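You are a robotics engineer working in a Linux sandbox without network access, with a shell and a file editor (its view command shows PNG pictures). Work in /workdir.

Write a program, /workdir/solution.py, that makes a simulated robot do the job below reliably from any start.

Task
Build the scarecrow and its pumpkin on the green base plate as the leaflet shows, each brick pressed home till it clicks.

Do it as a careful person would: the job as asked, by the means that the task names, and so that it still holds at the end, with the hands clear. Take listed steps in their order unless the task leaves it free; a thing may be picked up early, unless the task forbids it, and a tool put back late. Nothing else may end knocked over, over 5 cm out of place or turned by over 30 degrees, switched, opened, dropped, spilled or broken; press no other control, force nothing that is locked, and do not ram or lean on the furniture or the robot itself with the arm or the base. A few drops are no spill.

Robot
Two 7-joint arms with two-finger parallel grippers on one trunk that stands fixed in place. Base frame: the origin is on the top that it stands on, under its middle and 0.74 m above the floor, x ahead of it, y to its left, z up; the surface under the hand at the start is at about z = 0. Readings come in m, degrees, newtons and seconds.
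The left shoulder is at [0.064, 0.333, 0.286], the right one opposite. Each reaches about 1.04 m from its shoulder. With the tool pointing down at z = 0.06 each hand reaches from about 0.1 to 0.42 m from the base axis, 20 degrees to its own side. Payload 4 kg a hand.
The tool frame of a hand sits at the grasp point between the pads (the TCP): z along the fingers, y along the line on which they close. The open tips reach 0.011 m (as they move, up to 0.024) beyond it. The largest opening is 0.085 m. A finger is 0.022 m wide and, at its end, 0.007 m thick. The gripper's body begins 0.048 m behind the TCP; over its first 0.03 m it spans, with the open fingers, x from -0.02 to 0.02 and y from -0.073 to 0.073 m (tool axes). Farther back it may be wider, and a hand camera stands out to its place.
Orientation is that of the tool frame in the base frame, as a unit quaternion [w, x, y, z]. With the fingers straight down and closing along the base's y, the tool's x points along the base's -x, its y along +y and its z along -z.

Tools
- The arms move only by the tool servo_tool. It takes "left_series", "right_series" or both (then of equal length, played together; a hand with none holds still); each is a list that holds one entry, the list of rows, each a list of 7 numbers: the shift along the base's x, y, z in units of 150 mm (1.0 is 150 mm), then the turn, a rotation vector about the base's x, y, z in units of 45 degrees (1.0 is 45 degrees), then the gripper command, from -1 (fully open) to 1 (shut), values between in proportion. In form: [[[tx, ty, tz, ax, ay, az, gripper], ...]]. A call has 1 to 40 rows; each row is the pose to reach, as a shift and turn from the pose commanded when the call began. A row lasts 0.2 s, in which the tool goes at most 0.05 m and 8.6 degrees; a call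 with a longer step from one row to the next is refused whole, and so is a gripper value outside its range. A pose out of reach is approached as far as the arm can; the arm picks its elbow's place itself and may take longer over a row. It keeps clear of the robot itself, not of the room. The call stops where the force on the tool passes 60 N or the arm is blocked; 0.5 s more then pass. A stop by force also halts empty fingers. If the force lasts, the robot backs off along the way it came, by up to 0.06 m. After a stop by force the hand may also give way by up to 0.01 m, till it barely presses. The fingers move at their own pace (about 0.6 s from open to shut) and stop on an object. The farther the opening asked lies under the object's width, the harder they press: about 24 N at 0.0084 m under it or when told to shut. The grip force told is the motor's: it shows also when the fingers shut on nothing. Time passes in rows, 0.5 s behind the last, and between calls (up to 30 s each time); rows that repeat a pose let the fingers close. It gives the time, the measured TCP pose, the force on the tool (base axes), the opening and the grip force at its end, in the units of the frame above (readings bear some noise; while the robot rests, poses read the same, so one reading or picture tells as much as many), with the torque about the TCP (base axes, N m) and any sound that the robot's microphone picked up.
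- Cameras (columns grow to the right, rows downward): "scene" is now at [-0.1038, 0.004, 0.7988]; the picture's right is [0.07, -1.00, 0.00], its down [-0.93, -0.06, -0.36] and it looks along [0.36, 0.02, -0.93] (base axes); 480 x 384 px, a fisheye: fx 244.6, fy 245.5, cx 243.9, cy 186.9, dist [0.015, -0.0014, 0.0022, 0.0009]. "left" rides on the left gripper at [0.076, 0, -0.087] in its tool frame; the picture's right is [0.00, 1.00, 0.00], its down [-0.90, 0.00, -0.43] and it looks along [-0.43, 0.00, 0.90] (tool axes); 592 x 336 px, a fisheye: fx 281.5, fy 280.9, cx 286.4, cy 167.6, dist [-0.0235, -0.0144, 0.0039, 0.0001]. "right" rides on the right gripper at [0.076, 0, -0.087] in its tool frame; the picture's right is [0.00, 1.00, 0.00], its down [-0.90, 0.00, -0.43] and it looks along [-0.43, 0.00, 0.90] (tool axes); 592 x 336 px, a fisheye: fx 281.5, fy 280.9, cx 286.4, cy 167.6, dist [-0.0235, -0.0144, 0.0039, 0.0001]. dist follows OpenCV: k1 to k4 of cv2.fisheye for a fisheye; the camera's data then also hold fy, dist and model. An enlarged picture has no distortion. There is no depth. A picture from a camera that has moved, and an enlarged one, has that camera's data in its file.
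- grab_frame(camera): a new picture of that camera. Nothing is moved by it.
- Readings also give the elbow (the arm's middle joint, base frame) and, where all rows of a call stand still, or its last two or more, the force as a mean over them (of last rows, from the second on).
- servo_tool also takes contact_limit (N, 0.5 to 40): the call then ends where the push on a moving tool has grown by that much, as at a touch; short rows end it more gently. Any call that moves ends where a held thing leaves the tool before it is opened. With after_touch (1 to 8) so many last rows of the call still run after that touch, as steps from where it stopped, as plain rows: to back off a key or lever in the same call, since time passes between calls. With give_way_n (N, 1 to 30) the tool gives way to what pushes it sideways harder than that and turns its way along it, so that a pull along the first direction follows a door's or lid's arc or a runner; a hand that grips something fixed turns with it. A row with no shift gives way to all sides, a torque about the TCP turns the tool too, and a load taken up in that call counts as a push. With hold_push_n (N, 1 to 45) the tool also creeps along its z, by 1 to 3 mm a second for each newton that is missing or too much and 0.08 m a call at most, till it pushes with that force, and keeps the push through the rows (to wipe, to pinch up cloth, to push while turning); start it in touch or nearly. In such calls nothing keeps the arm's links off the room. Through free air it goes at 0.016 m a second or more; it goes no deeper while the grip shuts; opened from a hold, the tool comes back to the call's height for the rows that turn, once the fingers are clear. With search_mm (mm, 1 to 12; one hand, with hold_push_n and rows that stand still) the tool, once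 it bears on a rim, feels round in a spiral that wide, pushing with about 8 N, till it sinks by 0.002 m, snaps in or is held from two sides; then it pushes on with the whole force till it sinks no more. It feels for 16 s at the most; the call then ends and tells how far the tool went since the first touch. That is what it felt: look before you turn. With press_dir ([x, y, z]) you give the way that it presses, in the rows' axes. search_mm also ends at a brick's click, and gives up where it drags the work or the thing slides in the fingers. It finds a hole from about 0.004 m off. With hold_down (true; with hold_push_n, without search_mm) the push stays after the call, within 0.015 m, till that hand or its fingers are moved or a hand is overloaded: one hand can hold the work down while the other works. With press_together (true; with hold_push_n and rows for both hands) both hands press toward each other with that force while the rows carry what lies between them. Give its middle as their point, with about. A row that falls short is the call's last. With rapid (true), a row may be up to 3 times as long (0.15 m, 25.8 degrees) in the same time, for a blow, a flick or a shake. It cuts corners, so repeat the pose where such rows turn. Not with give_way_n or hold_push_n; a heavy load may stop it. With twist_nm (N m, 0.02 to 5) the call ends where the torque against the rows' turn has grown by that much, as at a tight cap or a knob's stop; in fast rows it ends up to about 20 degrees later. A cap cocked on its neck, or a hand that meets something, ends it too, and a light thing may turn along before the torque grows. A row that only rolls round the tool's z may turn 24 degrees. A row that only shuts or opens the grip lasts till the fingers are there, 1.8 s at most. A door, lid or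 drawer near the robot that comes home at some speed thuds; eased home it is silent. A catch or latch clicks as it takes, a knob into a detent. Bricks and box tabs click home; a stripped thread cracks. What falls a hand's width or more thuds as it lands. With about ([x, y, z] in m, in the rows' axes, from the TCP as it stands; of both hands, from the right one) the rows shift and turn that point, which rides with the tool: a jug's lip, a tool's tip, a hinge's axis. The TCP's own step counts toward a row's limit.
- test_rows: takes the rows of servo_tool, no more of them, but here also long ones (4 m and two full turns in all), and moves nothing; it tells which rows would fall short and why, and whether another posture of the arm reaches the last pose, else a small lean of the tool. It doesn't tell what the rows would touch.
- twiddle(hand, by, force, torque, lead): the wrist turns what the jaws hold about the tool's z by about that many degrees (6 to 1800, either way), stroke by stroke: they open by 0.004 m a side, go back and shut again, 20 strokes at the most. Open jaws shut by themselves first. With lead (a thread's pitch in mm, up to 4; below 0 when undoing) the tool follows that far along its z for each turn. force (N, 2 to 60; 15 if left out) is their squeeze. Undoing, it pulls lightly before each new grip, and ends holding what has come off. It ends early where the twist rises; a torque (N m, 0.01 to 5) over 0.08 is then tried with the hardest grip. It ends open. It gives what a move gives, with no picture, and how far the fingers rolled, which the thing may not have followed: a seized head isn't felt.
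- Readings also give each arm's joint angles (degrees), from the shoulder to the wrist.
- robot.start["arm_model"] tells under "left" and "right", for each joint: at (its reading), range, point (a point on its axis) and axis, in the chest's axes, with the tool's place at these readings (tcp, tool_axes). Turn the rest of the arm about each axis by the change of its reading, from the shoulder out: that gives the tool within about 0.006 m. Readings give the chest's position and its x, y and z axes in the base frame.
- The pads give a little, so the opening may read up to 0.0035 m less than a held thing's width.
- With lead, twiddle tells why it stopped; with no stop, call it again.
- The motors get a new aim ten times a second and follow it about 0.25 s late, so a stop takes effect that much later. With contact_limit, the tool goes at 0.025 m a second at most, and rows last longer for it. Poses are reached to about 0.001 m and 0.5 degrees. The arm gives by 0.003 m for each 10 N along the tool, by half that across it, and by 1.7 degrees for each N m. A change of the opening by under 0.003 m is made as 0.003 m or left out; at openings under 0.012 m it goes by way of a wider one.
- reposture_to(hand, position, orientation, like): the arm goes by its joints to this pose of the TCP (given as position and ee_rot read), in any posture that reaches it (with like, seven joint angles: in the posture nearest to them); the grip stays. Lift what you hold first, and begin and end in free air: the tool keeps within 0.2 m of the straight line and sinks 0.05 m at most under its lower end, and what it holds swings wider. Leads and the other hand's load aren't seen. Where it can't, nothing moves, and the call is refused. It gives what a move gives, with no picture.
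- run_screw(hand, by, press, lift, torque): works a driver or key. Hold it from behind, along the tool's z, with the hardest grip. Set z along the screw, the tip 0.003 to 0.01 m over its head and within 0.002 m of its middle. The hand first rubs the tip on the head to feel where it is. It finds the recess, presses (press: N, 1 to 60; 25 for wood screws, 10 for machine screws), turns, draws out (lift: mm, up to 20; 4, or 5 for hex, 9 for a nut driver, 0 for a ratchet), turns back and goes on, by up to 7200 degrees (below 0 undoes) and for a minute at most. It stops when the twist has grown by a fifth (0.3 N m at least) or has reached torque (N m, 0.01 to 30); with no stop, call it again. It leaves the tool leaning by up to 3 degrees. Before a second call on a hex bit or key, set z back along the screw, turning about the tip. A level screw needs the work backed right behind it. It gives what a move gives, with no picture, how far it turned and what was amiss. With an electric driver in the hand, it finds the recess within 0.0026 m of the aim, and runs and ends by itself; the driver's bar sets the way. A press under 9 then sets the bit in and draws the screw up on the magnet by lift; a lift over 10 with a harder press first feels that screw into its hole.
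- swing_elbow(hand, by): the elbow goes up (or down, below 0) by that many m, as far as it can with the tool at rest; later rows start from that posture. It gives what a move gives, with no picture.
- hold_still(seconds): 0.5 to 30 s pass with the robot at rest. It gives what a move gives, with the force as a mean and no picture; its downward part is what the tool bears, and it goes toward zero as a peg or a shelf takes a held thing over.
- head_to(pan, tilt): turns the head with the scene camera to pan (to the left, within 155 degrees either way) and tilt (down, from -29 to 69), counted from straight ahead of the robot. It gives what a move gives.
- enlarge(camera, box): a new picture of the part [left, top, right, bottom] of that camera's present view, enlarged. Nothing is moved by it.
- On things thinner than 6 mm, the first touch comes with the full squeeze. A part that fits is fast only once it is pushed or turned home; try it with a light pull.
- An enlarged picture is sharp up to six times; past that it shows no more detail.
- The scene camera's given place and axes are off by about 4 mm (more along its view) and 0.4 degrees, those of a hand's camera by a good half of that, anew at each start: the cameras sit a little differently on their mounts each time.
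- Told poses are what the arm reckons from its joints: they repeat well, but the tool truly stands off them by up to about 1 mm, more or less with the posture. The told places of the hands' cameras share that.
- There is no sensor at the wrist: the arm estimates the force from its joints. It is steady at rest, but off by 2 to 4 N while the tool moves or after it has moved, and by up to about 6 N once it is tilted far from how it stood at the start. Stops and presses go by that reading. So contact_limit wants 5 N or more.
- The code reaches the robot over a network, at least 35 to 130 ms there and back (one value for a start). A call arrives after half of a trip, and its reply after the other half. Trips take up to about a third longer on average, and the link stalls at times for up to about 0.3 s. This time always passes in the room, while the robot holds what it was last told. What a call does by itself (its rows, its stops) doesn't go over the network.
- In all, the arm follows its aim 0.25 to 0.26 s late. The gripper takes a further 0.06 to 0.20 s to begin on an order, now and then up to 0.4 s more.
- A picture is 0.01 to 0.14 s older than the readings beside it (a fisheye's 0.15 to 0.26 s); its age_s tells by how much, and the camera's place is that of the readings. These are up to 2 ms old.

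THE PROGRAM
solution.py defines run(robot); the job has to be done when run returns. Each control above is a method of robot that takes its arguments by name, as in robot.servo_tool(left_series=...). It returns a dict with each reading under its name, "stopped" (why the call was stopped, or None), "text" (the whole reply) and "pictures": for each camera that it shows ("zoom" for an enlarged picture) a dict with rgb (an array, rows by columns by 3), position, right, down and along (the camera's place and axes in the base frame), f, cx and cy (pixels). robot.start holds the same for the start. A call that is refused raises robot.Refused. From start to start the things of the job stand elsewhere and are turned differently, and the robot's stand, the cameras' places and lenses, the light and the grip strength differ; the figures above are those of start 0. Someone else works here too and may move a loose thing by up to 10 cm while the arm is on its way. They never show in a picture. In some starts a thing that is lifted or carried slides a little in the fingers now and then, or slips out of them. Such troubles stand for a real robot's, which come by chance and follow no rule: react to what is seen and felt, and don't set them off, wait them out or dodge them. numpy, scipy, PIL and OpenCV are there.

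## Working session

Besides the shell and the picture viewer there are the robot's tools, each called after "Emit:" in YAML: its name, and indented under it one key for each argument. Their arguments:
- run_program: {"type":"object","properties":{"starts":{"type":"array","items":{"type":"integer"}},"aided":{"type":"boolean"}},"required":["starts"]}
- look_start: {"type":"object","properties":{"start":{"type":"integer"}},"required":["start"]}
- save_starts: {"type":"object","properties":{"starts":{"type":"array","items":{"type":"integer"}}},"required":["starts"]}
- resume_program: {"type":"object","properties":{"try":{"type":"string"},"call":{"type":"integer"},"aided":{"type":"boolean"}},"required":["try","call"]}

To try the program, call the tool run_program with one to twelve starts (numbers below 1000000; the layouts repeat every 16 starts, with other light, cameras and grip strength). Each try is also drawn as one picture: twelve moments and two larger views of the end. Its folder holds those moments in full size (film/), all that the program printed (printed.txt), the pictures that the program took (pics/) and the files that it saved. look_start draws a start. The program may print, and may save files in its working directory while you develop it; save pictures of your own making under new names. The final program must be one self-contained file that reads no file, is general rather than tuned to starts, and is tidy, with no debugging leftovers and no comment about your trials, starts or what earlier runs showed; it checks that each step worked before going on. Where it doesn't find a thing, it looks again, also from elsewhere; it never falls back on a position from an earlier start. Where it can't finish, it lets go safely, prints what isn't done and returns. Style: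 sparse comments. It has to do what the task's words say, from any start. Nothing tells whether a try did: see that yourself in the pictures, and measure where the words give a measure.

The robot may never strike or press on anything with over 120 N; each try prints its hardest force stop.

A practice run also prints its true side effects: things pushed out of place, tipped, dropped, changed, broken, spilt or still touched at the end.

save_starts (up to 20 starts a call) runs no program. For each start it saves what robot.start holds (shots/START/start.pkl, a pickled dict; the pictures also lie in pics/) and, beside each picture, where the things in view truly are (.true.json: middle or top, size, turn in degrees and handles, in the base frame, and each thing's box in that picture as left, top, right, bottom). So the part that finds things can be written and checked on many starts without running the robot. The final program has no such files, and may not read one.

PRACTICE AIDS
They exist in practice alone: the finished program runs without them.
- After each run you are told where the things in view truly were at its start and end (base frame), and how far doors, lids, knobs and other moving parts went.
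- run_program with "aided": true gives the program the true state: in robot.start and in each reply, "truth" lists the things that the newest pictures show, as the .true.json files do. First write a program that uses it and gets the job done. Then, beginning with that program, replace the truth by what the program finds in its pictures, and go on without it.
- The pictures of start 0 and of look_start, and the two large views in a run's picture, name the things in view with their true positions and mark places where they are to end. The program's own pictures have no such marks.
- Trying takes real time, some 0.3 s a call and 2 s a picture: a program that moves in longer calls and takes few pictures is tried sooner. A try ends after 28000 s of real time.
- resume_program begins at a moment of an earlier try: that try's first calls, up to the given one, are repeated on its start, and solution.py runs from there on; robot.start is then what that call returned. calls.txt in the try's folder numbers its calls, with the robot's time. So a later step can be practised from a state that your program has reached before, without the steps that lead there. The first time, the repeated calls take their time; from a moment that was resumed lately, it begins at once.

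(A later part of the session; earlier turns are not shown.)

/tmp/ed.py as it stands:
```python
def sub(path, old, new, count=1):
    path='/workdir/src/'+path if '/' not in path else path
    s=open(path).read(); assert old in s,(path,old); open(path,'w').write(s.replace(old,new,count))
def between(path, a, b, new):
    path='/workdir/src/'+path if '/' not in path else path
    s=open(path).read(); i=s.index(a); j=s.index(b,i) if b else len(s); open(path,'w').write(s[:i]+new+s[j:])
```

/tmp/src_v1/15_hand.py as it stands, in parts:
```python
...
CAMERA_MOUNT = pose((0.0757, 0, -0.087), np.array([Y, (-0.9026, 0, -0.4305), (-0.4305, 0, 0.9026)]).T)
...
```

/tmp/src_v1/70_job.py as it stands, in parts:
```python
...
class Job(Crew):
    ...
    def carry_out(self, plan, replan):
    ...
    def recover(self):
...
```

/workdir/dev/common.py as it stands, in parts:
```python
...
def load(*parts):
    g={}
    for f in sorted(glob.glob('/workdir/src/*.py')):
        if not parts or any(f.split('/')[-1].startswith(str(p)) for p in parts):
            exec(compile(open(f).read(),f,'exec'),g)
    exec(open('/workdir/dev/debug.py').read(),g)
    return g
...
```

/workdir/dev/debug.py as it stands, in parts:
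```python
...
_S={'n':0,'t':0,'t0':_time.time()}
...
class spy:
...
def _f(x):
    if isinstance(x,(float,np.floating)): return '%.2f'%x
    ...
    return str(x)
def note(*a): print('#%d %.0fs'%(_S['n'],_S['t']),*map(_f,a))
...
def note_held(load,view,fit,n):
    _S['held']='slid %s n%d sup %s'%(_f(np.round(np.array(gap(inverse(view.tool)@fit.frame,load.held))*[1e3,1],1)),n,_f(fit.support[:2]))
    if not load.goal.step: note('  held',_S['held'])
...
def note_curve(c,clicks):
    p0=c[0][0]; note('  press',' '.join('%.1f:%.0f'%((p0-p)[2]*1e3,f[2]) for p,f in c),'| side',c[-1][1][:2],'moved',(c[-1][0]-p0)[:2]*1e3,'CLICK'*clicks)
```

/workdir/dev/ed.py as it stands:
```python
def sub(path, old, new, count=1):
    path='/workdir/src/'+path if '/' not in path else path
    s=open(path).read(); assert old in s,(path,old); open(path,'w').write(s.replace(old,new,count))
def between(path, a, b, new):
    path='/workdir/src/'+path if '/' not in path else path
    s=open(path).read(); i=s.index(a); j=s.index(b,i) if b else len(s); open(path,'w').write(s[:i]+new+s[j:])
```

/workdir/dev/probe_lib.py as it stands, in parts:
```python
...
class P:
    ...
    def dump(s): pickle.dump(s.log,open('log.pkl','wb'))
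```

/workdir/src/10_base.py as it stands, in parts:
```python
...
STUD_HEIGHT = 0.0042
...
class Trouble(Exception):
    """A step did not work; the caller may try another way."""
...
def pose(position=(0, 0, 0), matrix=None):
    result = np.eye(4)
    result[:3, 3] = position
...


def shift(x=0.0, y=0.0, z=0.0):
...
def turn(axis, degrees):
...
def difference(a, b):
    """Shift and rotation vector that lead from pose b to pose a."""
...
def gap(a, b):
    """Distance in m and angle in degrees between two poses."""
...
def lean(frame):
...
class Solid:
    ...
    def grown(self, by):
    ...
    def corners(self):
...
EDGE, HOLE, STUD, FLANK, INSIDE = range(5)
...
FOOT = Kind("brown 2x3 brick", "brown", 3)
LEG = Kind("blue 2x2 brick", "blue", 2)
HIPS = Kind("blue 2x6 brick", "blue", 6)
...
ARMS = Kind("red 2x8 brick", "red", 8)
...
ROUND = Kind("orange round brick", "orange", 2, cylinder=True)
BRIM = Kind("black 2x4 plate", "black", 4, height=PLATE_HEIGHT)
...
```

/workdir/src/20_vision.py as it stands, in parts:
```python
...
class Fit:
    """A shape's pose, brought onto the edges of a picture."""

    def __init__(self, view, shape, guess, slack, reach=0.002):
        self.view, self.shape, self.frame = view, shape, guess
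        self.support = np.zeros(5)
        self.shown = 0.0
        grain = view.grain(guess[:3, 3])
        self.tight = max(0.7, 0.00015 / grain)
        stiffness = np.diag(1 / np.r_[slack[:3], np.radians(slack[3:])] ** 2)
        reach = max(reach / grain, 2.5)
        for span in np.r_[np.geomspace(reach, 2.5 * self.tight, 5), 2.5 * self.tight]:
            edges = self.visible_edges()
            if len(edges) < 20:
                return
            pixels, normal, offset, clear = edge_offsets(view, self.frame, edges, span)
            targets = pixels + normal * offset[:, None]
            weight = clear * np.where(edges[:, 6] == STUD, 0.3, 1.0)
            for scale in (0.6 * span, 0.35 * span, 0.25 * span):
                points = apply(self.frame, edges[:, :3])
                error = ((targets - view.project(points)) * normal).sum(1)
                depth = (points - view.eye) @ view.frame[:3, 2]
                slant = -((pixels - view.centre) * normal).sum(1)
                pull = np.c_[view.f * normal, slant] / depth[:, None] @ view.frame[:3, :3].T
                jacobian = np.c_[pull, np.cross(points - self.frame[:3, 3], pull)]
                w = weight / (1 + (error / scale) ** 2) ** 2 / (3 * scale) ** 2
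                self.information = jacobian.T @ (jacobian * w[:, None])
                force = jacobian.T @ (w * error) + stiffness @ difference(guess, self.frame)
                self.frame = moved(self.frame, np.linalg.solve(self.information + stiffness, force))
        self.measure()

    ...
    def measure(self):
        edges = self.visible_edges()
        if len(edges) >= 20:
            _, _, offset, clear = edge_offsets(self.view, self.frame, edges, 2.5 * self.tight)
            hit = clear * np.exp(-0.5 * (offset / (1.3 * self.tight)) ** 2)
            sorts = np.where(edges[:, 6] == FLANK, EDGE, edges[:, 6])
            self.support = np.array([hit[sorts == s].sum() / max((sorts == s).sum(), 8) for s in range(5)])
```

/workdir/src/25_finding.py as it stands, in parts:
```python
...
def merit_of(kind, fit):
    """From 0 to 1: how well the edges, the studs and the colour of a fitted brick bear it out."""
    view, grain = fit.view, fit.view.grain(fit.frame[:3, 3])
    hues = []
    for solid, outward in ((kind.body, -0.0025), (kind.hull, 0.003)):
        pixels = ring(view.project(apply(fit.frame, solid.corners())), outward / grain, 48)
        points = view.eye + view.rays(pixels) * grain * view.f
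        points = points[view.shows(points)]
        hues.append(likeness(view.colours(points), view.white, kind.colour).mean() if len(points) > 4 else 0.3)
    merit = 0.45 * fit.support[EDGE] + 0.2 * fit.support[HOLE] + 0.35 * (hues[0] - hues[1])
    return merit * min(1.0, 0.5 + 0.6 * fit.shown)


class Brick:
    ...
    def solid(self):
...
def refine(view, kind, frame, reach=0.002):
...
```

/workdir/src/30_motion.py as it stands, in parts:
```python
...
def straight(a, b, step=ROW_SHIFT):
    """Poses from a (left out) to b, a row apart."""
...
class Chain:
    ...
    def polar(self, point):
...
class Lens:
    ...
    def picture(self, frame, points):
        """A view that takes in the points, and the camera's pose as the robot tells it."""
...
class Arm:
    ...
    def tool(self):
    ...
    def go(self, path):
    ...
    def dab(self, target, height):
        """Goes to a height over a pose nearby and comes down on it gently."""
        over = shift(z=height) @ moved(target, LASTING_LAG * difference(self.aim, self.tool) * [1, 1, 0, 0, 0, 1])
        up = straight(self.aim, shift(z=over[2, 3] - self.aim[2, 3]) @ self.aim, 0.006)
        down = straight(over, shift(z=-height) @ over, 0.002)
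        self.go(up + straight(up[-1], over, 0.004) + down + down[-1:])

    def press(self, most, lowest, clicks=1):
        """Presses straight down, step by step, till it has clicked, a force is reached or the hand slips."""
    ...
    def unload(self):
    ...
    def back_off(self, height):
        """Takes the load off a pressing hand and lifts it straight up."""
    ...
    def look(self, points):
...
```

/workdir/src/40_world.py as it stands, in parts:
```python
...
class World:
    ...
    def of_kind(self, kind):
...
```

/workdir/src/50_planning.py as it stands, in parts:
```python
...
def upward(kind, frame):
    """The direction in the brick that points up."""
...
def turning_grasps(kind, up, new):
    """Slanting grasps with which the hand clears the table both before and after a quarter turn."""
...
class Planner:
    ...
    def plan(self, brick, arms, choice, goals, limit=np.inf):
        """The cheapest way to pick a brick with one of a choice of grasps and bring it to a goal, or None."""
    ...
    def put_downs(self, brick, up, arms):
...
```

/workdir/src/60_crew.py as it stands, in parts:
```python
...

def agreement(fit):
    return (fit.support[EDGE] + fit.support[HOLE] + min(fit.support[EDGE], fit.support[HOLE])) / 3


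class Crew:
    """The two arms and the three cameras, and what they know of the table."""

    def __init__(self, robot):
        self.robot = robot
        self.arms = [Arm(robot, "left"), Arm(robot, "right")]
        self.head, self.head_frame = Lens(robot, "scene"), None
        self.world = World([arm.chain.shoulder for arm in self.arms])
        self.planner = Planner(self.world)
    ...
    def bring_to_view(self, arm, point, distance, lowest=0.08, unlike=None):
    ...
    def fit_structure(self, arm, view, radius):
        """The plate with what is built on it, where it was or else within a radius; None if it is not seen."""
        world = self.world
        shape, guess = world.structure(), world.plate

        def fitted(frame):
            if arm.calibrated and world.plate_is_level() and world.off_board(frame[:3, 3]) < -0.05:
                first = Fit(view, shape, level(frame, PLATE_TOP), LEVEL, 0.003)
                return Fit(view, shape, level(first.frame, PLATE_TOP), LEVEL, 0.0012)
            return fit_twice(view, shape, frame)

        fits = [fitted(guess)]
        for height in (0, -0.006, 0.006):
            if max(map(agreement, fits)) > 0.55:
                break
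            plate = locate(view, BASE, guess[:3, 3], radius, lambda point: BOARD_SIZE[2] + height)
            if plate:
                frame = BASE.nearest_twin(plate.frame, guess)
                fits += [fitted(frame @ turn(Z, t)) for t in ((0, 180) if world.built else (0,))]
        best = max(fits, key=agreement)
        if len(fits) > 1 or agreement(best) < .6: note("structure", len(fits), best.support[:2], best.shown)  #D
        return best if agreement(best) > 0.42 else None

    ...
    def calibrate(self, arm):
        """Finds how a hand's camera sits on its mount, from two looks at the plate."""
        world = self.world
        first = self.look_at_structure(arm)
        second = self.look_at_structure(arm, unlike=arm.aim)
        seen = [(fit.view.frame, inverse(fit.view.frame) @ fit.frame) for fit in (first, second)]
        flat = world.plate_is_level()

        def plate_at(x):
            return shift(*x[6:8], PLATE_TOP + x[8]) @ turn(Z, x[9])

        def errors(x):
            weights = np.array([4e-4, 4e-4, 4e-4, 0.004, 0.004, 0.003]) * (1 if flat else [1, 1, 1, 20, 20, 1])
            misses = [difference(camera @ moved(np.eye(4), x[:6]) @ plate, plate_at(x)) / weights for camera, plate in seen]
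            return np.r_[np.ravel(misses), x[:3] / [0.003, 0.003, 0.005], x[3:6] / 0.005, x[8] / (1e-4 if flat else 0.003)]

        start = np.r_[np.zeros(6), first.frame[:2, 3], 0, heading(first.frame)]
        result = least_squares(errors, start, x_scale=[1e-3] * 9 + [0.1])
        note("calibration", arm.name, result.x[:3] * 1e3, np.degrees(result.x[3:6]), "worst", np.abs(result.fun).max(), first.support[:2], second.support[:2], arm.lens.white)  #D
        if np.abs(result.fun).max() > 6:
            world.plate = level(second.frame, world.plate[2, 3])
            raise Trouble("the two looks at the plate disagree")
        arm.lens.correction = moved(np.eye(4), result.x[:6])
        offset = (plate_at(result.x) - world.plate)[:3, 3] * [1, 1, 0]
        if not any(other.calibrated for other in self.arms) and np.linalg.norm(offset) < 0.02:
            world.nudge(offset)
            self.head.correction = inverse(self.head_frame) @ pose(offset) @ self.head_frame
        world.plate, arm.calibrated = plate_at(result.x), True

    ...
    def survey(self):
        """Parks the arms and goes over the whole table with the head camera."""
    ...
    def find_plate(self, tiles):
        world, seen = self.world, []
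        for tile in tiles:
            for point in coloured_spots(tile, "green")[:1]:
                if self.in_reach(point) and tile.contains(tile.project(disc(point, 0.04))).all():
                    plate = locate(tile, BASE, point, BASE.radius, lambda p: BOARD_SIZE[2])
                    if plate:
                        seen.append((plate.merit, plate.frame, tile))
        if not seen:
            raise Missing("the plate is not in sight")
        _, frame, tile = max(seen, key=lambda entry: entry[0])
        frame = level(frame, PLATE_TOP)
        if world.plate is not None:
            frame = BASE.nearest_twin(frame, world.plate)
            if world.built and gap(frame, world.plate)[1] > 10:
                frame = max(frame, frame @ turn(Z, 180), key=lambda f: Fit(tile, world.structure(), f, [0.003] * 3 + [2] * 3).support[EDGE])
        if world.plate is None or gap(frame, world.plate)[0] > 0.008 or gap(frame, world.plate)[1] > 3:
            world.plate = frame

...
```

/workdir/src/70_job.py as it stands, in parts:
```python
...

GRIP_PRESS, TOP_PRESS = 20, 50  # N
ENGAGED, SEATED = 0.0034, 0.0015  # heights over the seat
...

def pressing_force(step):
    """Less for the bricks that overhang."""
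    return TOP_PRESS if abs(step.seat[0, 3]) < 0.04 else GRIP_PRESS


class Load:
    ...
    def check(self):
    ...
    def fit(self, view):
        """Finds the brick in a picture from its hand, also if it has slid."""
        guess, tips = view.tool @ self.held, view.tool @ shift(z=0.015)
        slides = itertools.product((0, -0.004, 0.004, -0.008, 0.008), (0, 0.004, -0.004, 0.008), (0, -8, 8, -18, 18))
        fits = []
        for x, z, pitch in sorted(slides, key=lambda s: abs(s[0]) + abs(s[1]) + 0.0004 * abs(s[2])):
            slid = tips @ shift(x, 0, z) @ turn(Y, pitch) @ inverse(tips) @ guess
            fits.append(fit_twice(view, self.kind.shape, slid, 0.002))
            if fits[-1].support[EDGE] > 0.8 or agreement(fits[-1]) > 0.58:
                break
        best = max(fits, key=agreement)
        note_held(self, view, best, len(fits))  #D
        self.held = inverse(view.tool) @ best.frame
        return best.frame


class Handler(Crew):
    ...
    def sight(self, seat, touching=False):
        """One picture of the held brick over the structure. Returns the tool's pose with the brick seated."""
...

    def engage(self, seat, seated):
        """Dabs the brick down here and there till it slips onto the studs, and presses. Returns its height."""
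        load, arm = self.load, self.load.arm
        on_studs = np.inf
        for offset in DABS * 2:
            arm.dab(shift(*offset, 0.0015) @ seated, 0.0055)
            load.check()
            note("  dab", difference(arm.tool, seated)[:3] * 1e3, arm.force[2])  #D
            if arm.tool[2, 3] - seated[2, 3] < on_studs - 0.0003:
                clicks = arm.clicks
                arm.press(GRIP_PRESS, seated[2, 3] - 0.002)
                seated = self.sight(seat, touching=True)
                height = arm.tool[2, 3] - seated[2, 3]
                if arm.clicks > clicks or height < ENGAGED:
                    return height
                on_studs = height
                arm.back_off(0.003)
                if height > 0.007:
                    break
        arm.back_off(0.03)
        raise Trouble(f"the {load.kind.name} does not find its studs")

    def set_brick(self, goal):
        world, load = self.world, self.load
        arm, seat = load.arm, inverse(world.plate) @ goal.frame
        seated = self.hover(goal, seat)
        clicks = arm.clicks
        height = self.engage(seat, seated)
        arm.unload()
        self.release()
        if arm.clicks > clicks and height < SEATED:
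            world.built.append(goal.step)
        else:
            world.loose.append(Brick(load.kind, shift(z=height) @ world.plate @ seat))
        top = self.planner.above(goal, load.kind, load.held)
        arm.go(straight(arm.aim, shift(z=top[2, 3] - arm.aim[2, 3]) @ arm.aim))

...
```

View /tmp/p.png

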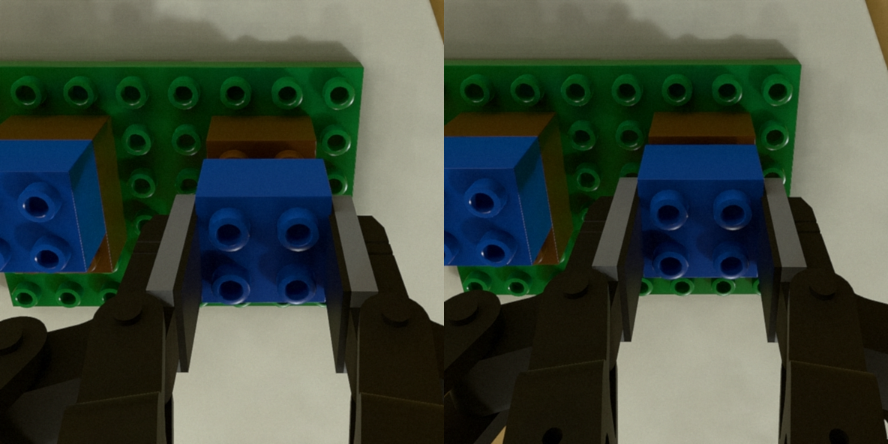

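```bash
cd /workdir && export OMP_NUM_THREADS=1 OPENBLAS_NUM_THREADS=1 && python3 - <<'E'
exec(open('/workdir/dev/ed.py').read())
sub('20_vision.py',"        self.support = np.zeros(5)\n        self.shown = 0.0\n","        self.outline = self.detail = self.shown = 0.0\n")
sub('20_vision.py','''    """A shape's pose, brought onto the edges of a picture."""''','''    """A shape's pose, brought onto the edges of a picture; outline and detail tell how well, from 0 to 1."""''')
between('20_vision.py',"            sorts = np.where(edges[:, 6] == FLANK",None,'''            outer, inner = np.isin(edges[:, 6], (EDGE, FLANK)), np.isin(edges[:, 6], (HOLE, INSIDE))
            self.outline = hit[outer].sum() / max(outer.sum(), 8)
            self.detail = hit[inner].mean() if inner.sum() > 10 else 0.8 * self.outline

    @property
    def agreement(self):
        return (self.outline + self.detail + min(self.outline, self.detail)) / 3
''')
sub('25_finding.py',"0.45 * fit.support[EDGE] + 0.2 * fit.support[HOLE]","0.45 * fit.outline + 0.2 * fit.detail")
between('60_crew.py',"def agreement(fit):","class Crew","")
sub('60_crew.py',"max(map(agreement, fits)) > 0.55","any(fit.agreement > 0.55 for fit in fits)")
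sub('60_crew.py',"max(fits, key=agreement)","max(fits, key=lambda fit: fit.agreement)")
sub('60_crew.py','agreement(best) < .6: note("structure", len(fits), best.support[:2], best.shown)','best.agreement < .5: note("structure", len(fits), best.outline, best.detail, best.shown)')
sub('60_crew.py',"agreement(best) > 0.42","best.agreement > 0.42")
sub('60_crew.py',"first.support[:2], second.support[:2]","first.agreement, second.agreement")
sub('60_crew.py',").support[EDGE])",").outline)")
sub('70_job.py',"if fits[-1].support[EDGE] > 0.8 or agreement(fits[-1]) > 0.58:","if fits[-1].agreement > 0.5:")
sub('70_job.py',"max(fits, key=agreement)","max(fits, key=lambda fit: fit.agreement)")
between('70_job.py',"GRIP_PRESS, TOP_PRESS","def pressing_force",'''LIGHT_PRESS, GRIP_PRESS, TOP_PRESS = 17, 25, 50  # N
ENGAGED, SEATED = 0.0035, 0.0015  # heights over the seat
DABS = [(0, 0)] * 3 + [0.0006 * turn(Z, angle)[:2, 0] for angle in (0, 180, 60, 240, 120, 300)]


''')
between('70_job.py',"    def engage(self","    def set_brick",'''    def engage(self, seat, seated):
        """Sets the brick down and presses, anew till it slips onto the studs. Returns its height over the seat."""
        load, arm = self.load, self.load.arm
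        clicks, force = arm.clicks, GRIP_PRESS
        for offset in DABS:
            arm.dab(shift(*offset, 0.0015) @ seated, 0.0055)
            load.check()
            note("  dab", difference(arm.tool, seated)[:3] * 1e3, arm.force[2])  #D
            arm.press(LIGHT_PRESS, seated[2, 3] - 0.002)
            if arm.clicks == clicks:
                arm.press(force, arm.tool[2, 3] - 0.0012)
            held, seated = load.held, self.sight(seat, touching=True)
            height = arm.tool[2, 3] - seated[2, 3]
            if arm.clicks > clicks or height < ENGAGED:
                break
            if height > 0.007:
                arm.back_off(0.03)
                raise Trouble(f"something is under the {load.kind.name}")
            if gap(held, load.held)[0] > 0.001:
                force = LIGHT_PRESS
            # It stands on the studs: their known height tells how far the picture erred along the line of sight.
            ray = arm.tool[:3, :3] @ (load.held[:3, 3] - CAMERA_MOUNT[:3, 3])
            seated = pose(ray / ray[2] * np.clip(height - STUD_HEIGHT, -0.0007, 0.0007)) @ seated
            arm.unload()
        return height

''')
sub('30_motion.py',"        self.go(up + straight(up[-1], over, 0.004) + down + down[-1:])","        self.go(up + up[-1:] + straight(up[-1], over, 0.004) + down + down[-1:])")
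sub('/workdir/dev/debug.py',"_f(fit.support[:2])","_f(np.array([fit.outline,fit.detail]))")
sub('/workdir/dev/debug.py',"st.support[:2]","np.array([st.outline,st.detail])")
sub('/workdir/dev/debug.py',"    p0=c[0][0];","    if len(c)<2: return\n    p0=c[0][0];")
E
cat > dev/probe_flip.py <<'E'
def run(robot):
    import pickle
    j=Job(spy(robot)); j.survey(); w,P=j.world,j.planner; arm=j.arms[1]; j.calibrate(arm); out=[]
    def to(kind,new):
        def rp(b,arms):
            up=upward(kind,b.frame); n=new
            if kind.cylinder and n is None: n=turn(Z,20)[:3,0]
            best=None
            for m in ([n] if n[2] else [n,-n]):
                best=P.plan(b,arms,turning_grasps(kind,up,m),P.put_downs(b,m,arms),best.cost if best else np.inf) or best
            return best
        return rp
    for kind,seq in ((FOOT,(Y,-Z)),(ARMS,(X,Y)),(BRIM,(Y,-Z)),(ROUND,(None,-Z)),(HIPS,(X,-Z)),(LEG,(Y,)),(ROUND,(None,))):
        b=min((b for b in w.of_kind(kind) if lean(b.frame)<45),key=lambda b:abs(arm.chain.polar(b.middle)[0]-.4))
        for new in seq:
            try:
                rp=to(kind,new); p=rp(b,[arm])
                if p is None: note('no plan',kind.name); break
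                j.carry_out(p,rp); b=w.loose[-1]
                j.bring_to_view(arm,b.middle,0.2); v=arm.look(b.solid.grown(.02).corners()); r=refine(v,kind,b.frame,.004)
                note('put',kind.name,b.middle*1e3,'err',np.array(gap(r.frame,b.frame))*[1e3,1],r.merit); out.append((_S['n'],kind.name,b.frame,r.frame,v.frame,v.white))
            except Trouble as t:
                note('!!',t); j.recover(); break
    j.survey()
    pickle.dump(out,open('out.pkl','wb'))
E
dev/build.sh dev/probe_flip.py
```

```text
2272 solution.py
```

Emit:
run_program:
  starts: [1]
  aided: true

```text
start 1: the program ran to its end; ended at 205 s after 111 calls; force stops 0; side effects: none; picture: runs/021_start1/film.png
truly, at the start (base frame, m): green base plate middle [0.324, -0.221, 0.014], turned -78.0 degrees; brown two-by-three brick middle [0.188, -0.555, 0.012], turned 9.0 degrees; brown two-by-three brick middle [0.254, -0.419, 0.021], turned 176.0 degrees; blue two-by-two brick middle [0.444, 0.049, 0.016], turned -2.0 degrees; blue two-by-two brick middle [0.377, 0.049, 0.021], turned 159.0 degrees; blue two-by-six brick middle [0.436, -0.057, 0.02], turned 43.0 degrees; red two-by-four brick middle [0.311, -0.38, 0.021], turned 87.0 degrees; red two-by-eight brick middle [0.31, -0.048, 0.021], turned 90.0 degrees; yellow two-by-two brick middle [0.466, -0.249, 0.012], turned 46.0 degrees; yellow two-by-two brick middle [0.126, -0.037, 0.012], turned -168.0 degrees; orange round brick middle [0.25, 0.005, 0.021], turned 90.0 degrees; black two-by-four building plate middle [0.364, -0.397, 0.014], turned 79.0 degrees; black two-by-two brick middle [0.187, -0.39, 0.012], turned 135.0 degrees; orange round brick middle [0.186, 0.114, 0.012],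 turned -149.0 degrees; scarecrow leaflet middle [0.622, -0.313, 0.133], turned -89.0 degrees; brick play board middle [0.325, -0.23, 0.005], turned -90.0 degrees
truly, at the end (base frame, m): green base plate middle [0.324, -0.221, 0.014], turned -78.0 degrees; brown two-by-three brick middle [0.188, -0.555, 0.012], turned 9.0 degrees; brown two-by-three brick middle [0.363, -0.506, 0.025], turned 135.0 degrees; blue two-by-two brick middle [0.444, 0.049, 0.016], turned -2.0 degrees; blue two-by-two brick middle [0.389, -0.33, 0.025], turned -159.0 degrees; blue two-by-six brick middle [0.436, -0.057, 0.02], turned 43.0 degrees; red two-by-four brick middle [0.311, -0.38, 0.021], turned 87.0 degrees; red two-by-eight brick middle [0.31, -0.048, 0.021], turned 90.0 degrees; yellow two-by-two brick middle [0.466, -0.249, 0.012], turned 46.0 degrees; yellow two-by-two brick middle [0.126, -0.037, 0.012], turned -168.0 degrees; orange round brick middle [0.25, 0.005, 0.021], turned 90.0 degrees; black two-by-four building plate middle [0.392, -0.404, 0.025], turned -135.0 degrees; black two-by-two brick middle [0.187, -0.39, 0.012], turned 135.0 degrees; orange round brick middle [0.186, 0.114, 0.012], turned -149.0 degrees
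lue 2x2 371,42 0 0.81; blue 2x2 435,42 19 0.79; orange round 244,-2 0 0.78; orange round 181,105 0 0.76; yellow 2x2 121,-43 0 0.74; black 2x2 184,-397 0 0.74; red 2x4 306,-384 0 0.71; brown 2x3 251,-424 0 0.71; black 2x4 plate 361,-402 0 0.70; yellow 2x2 458,-253 0 0.62; black 2x2 65,-22 0 0.62; yellow 2x2 242,-599 52 0.46
#21 50s structure 2 0.80 0.92 1.00
#27 63s structure 2 0.87 0.91 1.00
#27 63s calibration right [1.00 2.30 -2.21] [-0.10 0.16 0.06] worst 0.77 0.84 0.88 [147 135 112]
#27 63s plan right brown 2x3 brick [256 -419 19] -> [368 -501 25] cost 1.39 tilt 45.00 w 54
#33 82s   seen [-1.92 -0.46 0.63] z 9.53 lean 0.22 merit 1.88
#33 82s plan right brown 2x3 brick [254 -419 19] -> [368 -501 25] cost 0.91 tilt 45.03 w 54
#41 93s   held slid [0.60 0.40] n1 sup [0.86 0.63]
#51 107s put brown 2x3 brick [361 -507 25] err [1.19 0.88] 0.86
#51 107s no plan brown 2x3 brick
#51 107s no plan red 2x8 brick
#51 107s plan right black 2x4 plate [366 -397 12] -> [392 -404 25] cost 0.47 tilt 35.00 w 79
#57 117s   seen [-1.42 -0.78 -0.42] z 8.38 lean 0.39 merit 1.82
#57 117s plan right black 2x4 plate [364 -398 12] -> [392 -404 25] cost 0.48 tilt 34.66 w 79
#65 130s   held slid [1.50 0.20] n1 sup [0.81 0.79]
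#75 145s put black 2x4 plate [390 -402 25] err [0.95 1.52] 0.59
#75 145s no plan black 2x4 plate
#75 145s no plan orange round brick
#75 145s no plan blue 2x6 brick
#75 145s plan right blue 2x2 brick [375 48 19] -> [389 -322 25] cost 0.93 tilt 35.00 w 47
#81 159s   seen [1.74 -0.48 -0.89] z 8.03 lean 0.27 merit 1.89
#81 159s plan right blue 2x2 brick [377 47 18] -> [389 -322 25] cost 1.57 tilt 34.98 w 47
#89 171s   held slid [1.00 0.40] n1 sup [0.70 0.88]
#91 174s     > F [-1.80 -1.70 3.50] z 34.30 w 31.60 ["stopped in row 4 (right hand): the force on the tool changed by as much as was asked; the commanded pose now lies on the row's line, as far along as t"]
#99 193s put blue 2x2 brick [389 -332 26] err [1.64 0.49] 0.82
#99 193s no plan orange round brick
#103 203s board [328 -228] 90.90 0.49
#103 203s leaflet [608 -311] -88.50 0.41
#103 203s bin [305 -740] 96.00 0.60
#111 203s plate [324 -222 15] 102.02
#111 203s 13 black 2x2 189,-391 0 0.85; blue 2x6 435,-57 12 0.84; red 2x8 310,-48 0 0.82; blue 2x2 440,48 19 0.79; orange round 185,111 0 0.77; black 2x4 plate 396,-405 0 0.77; orange round 249,3 0 0.77; yellow 2x2 127,-37 0 0.73; red 2x4 311,-379 0 0.73; blue 2x2 389,-331 90 0.70; brown 2x3 363,-507 91 0.67; yellow 2x2 462,-247 0 0.64; black 2x2 69,-16 0 0.62
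```

```bash
cd /workdir && ls && wc -l src/*.py && cat dev/build.sh
```

```text
dev
pics
runs
shots
solution.py
src
start0
   291 src/10_base.py
    59 src/15_hand.py
   149 src/20_vision.py
   194 src/25_finding.py
    68 src/27_things.py
   294 src/30_motion.py
   117 src/40_world.py
   281 src/50_planning.py
   330 src/60_crew.py
   269 src/70_job.py
   150 src/80_run.py
  2202 total
#!/bin/bash
# build.sh final -> solution.py without #D lines; build.sh [extra files] -> debug build
cd /workdir
if [ "$1" = final ]; then cat src/*.py | grep -v '#D$' > solution.py; else cat src/*.py dev/debug.py "$@" > solution.py; fi
python3 -m py_compile solution.py && rm -rf __pycache__ && wc -l solution.py
```

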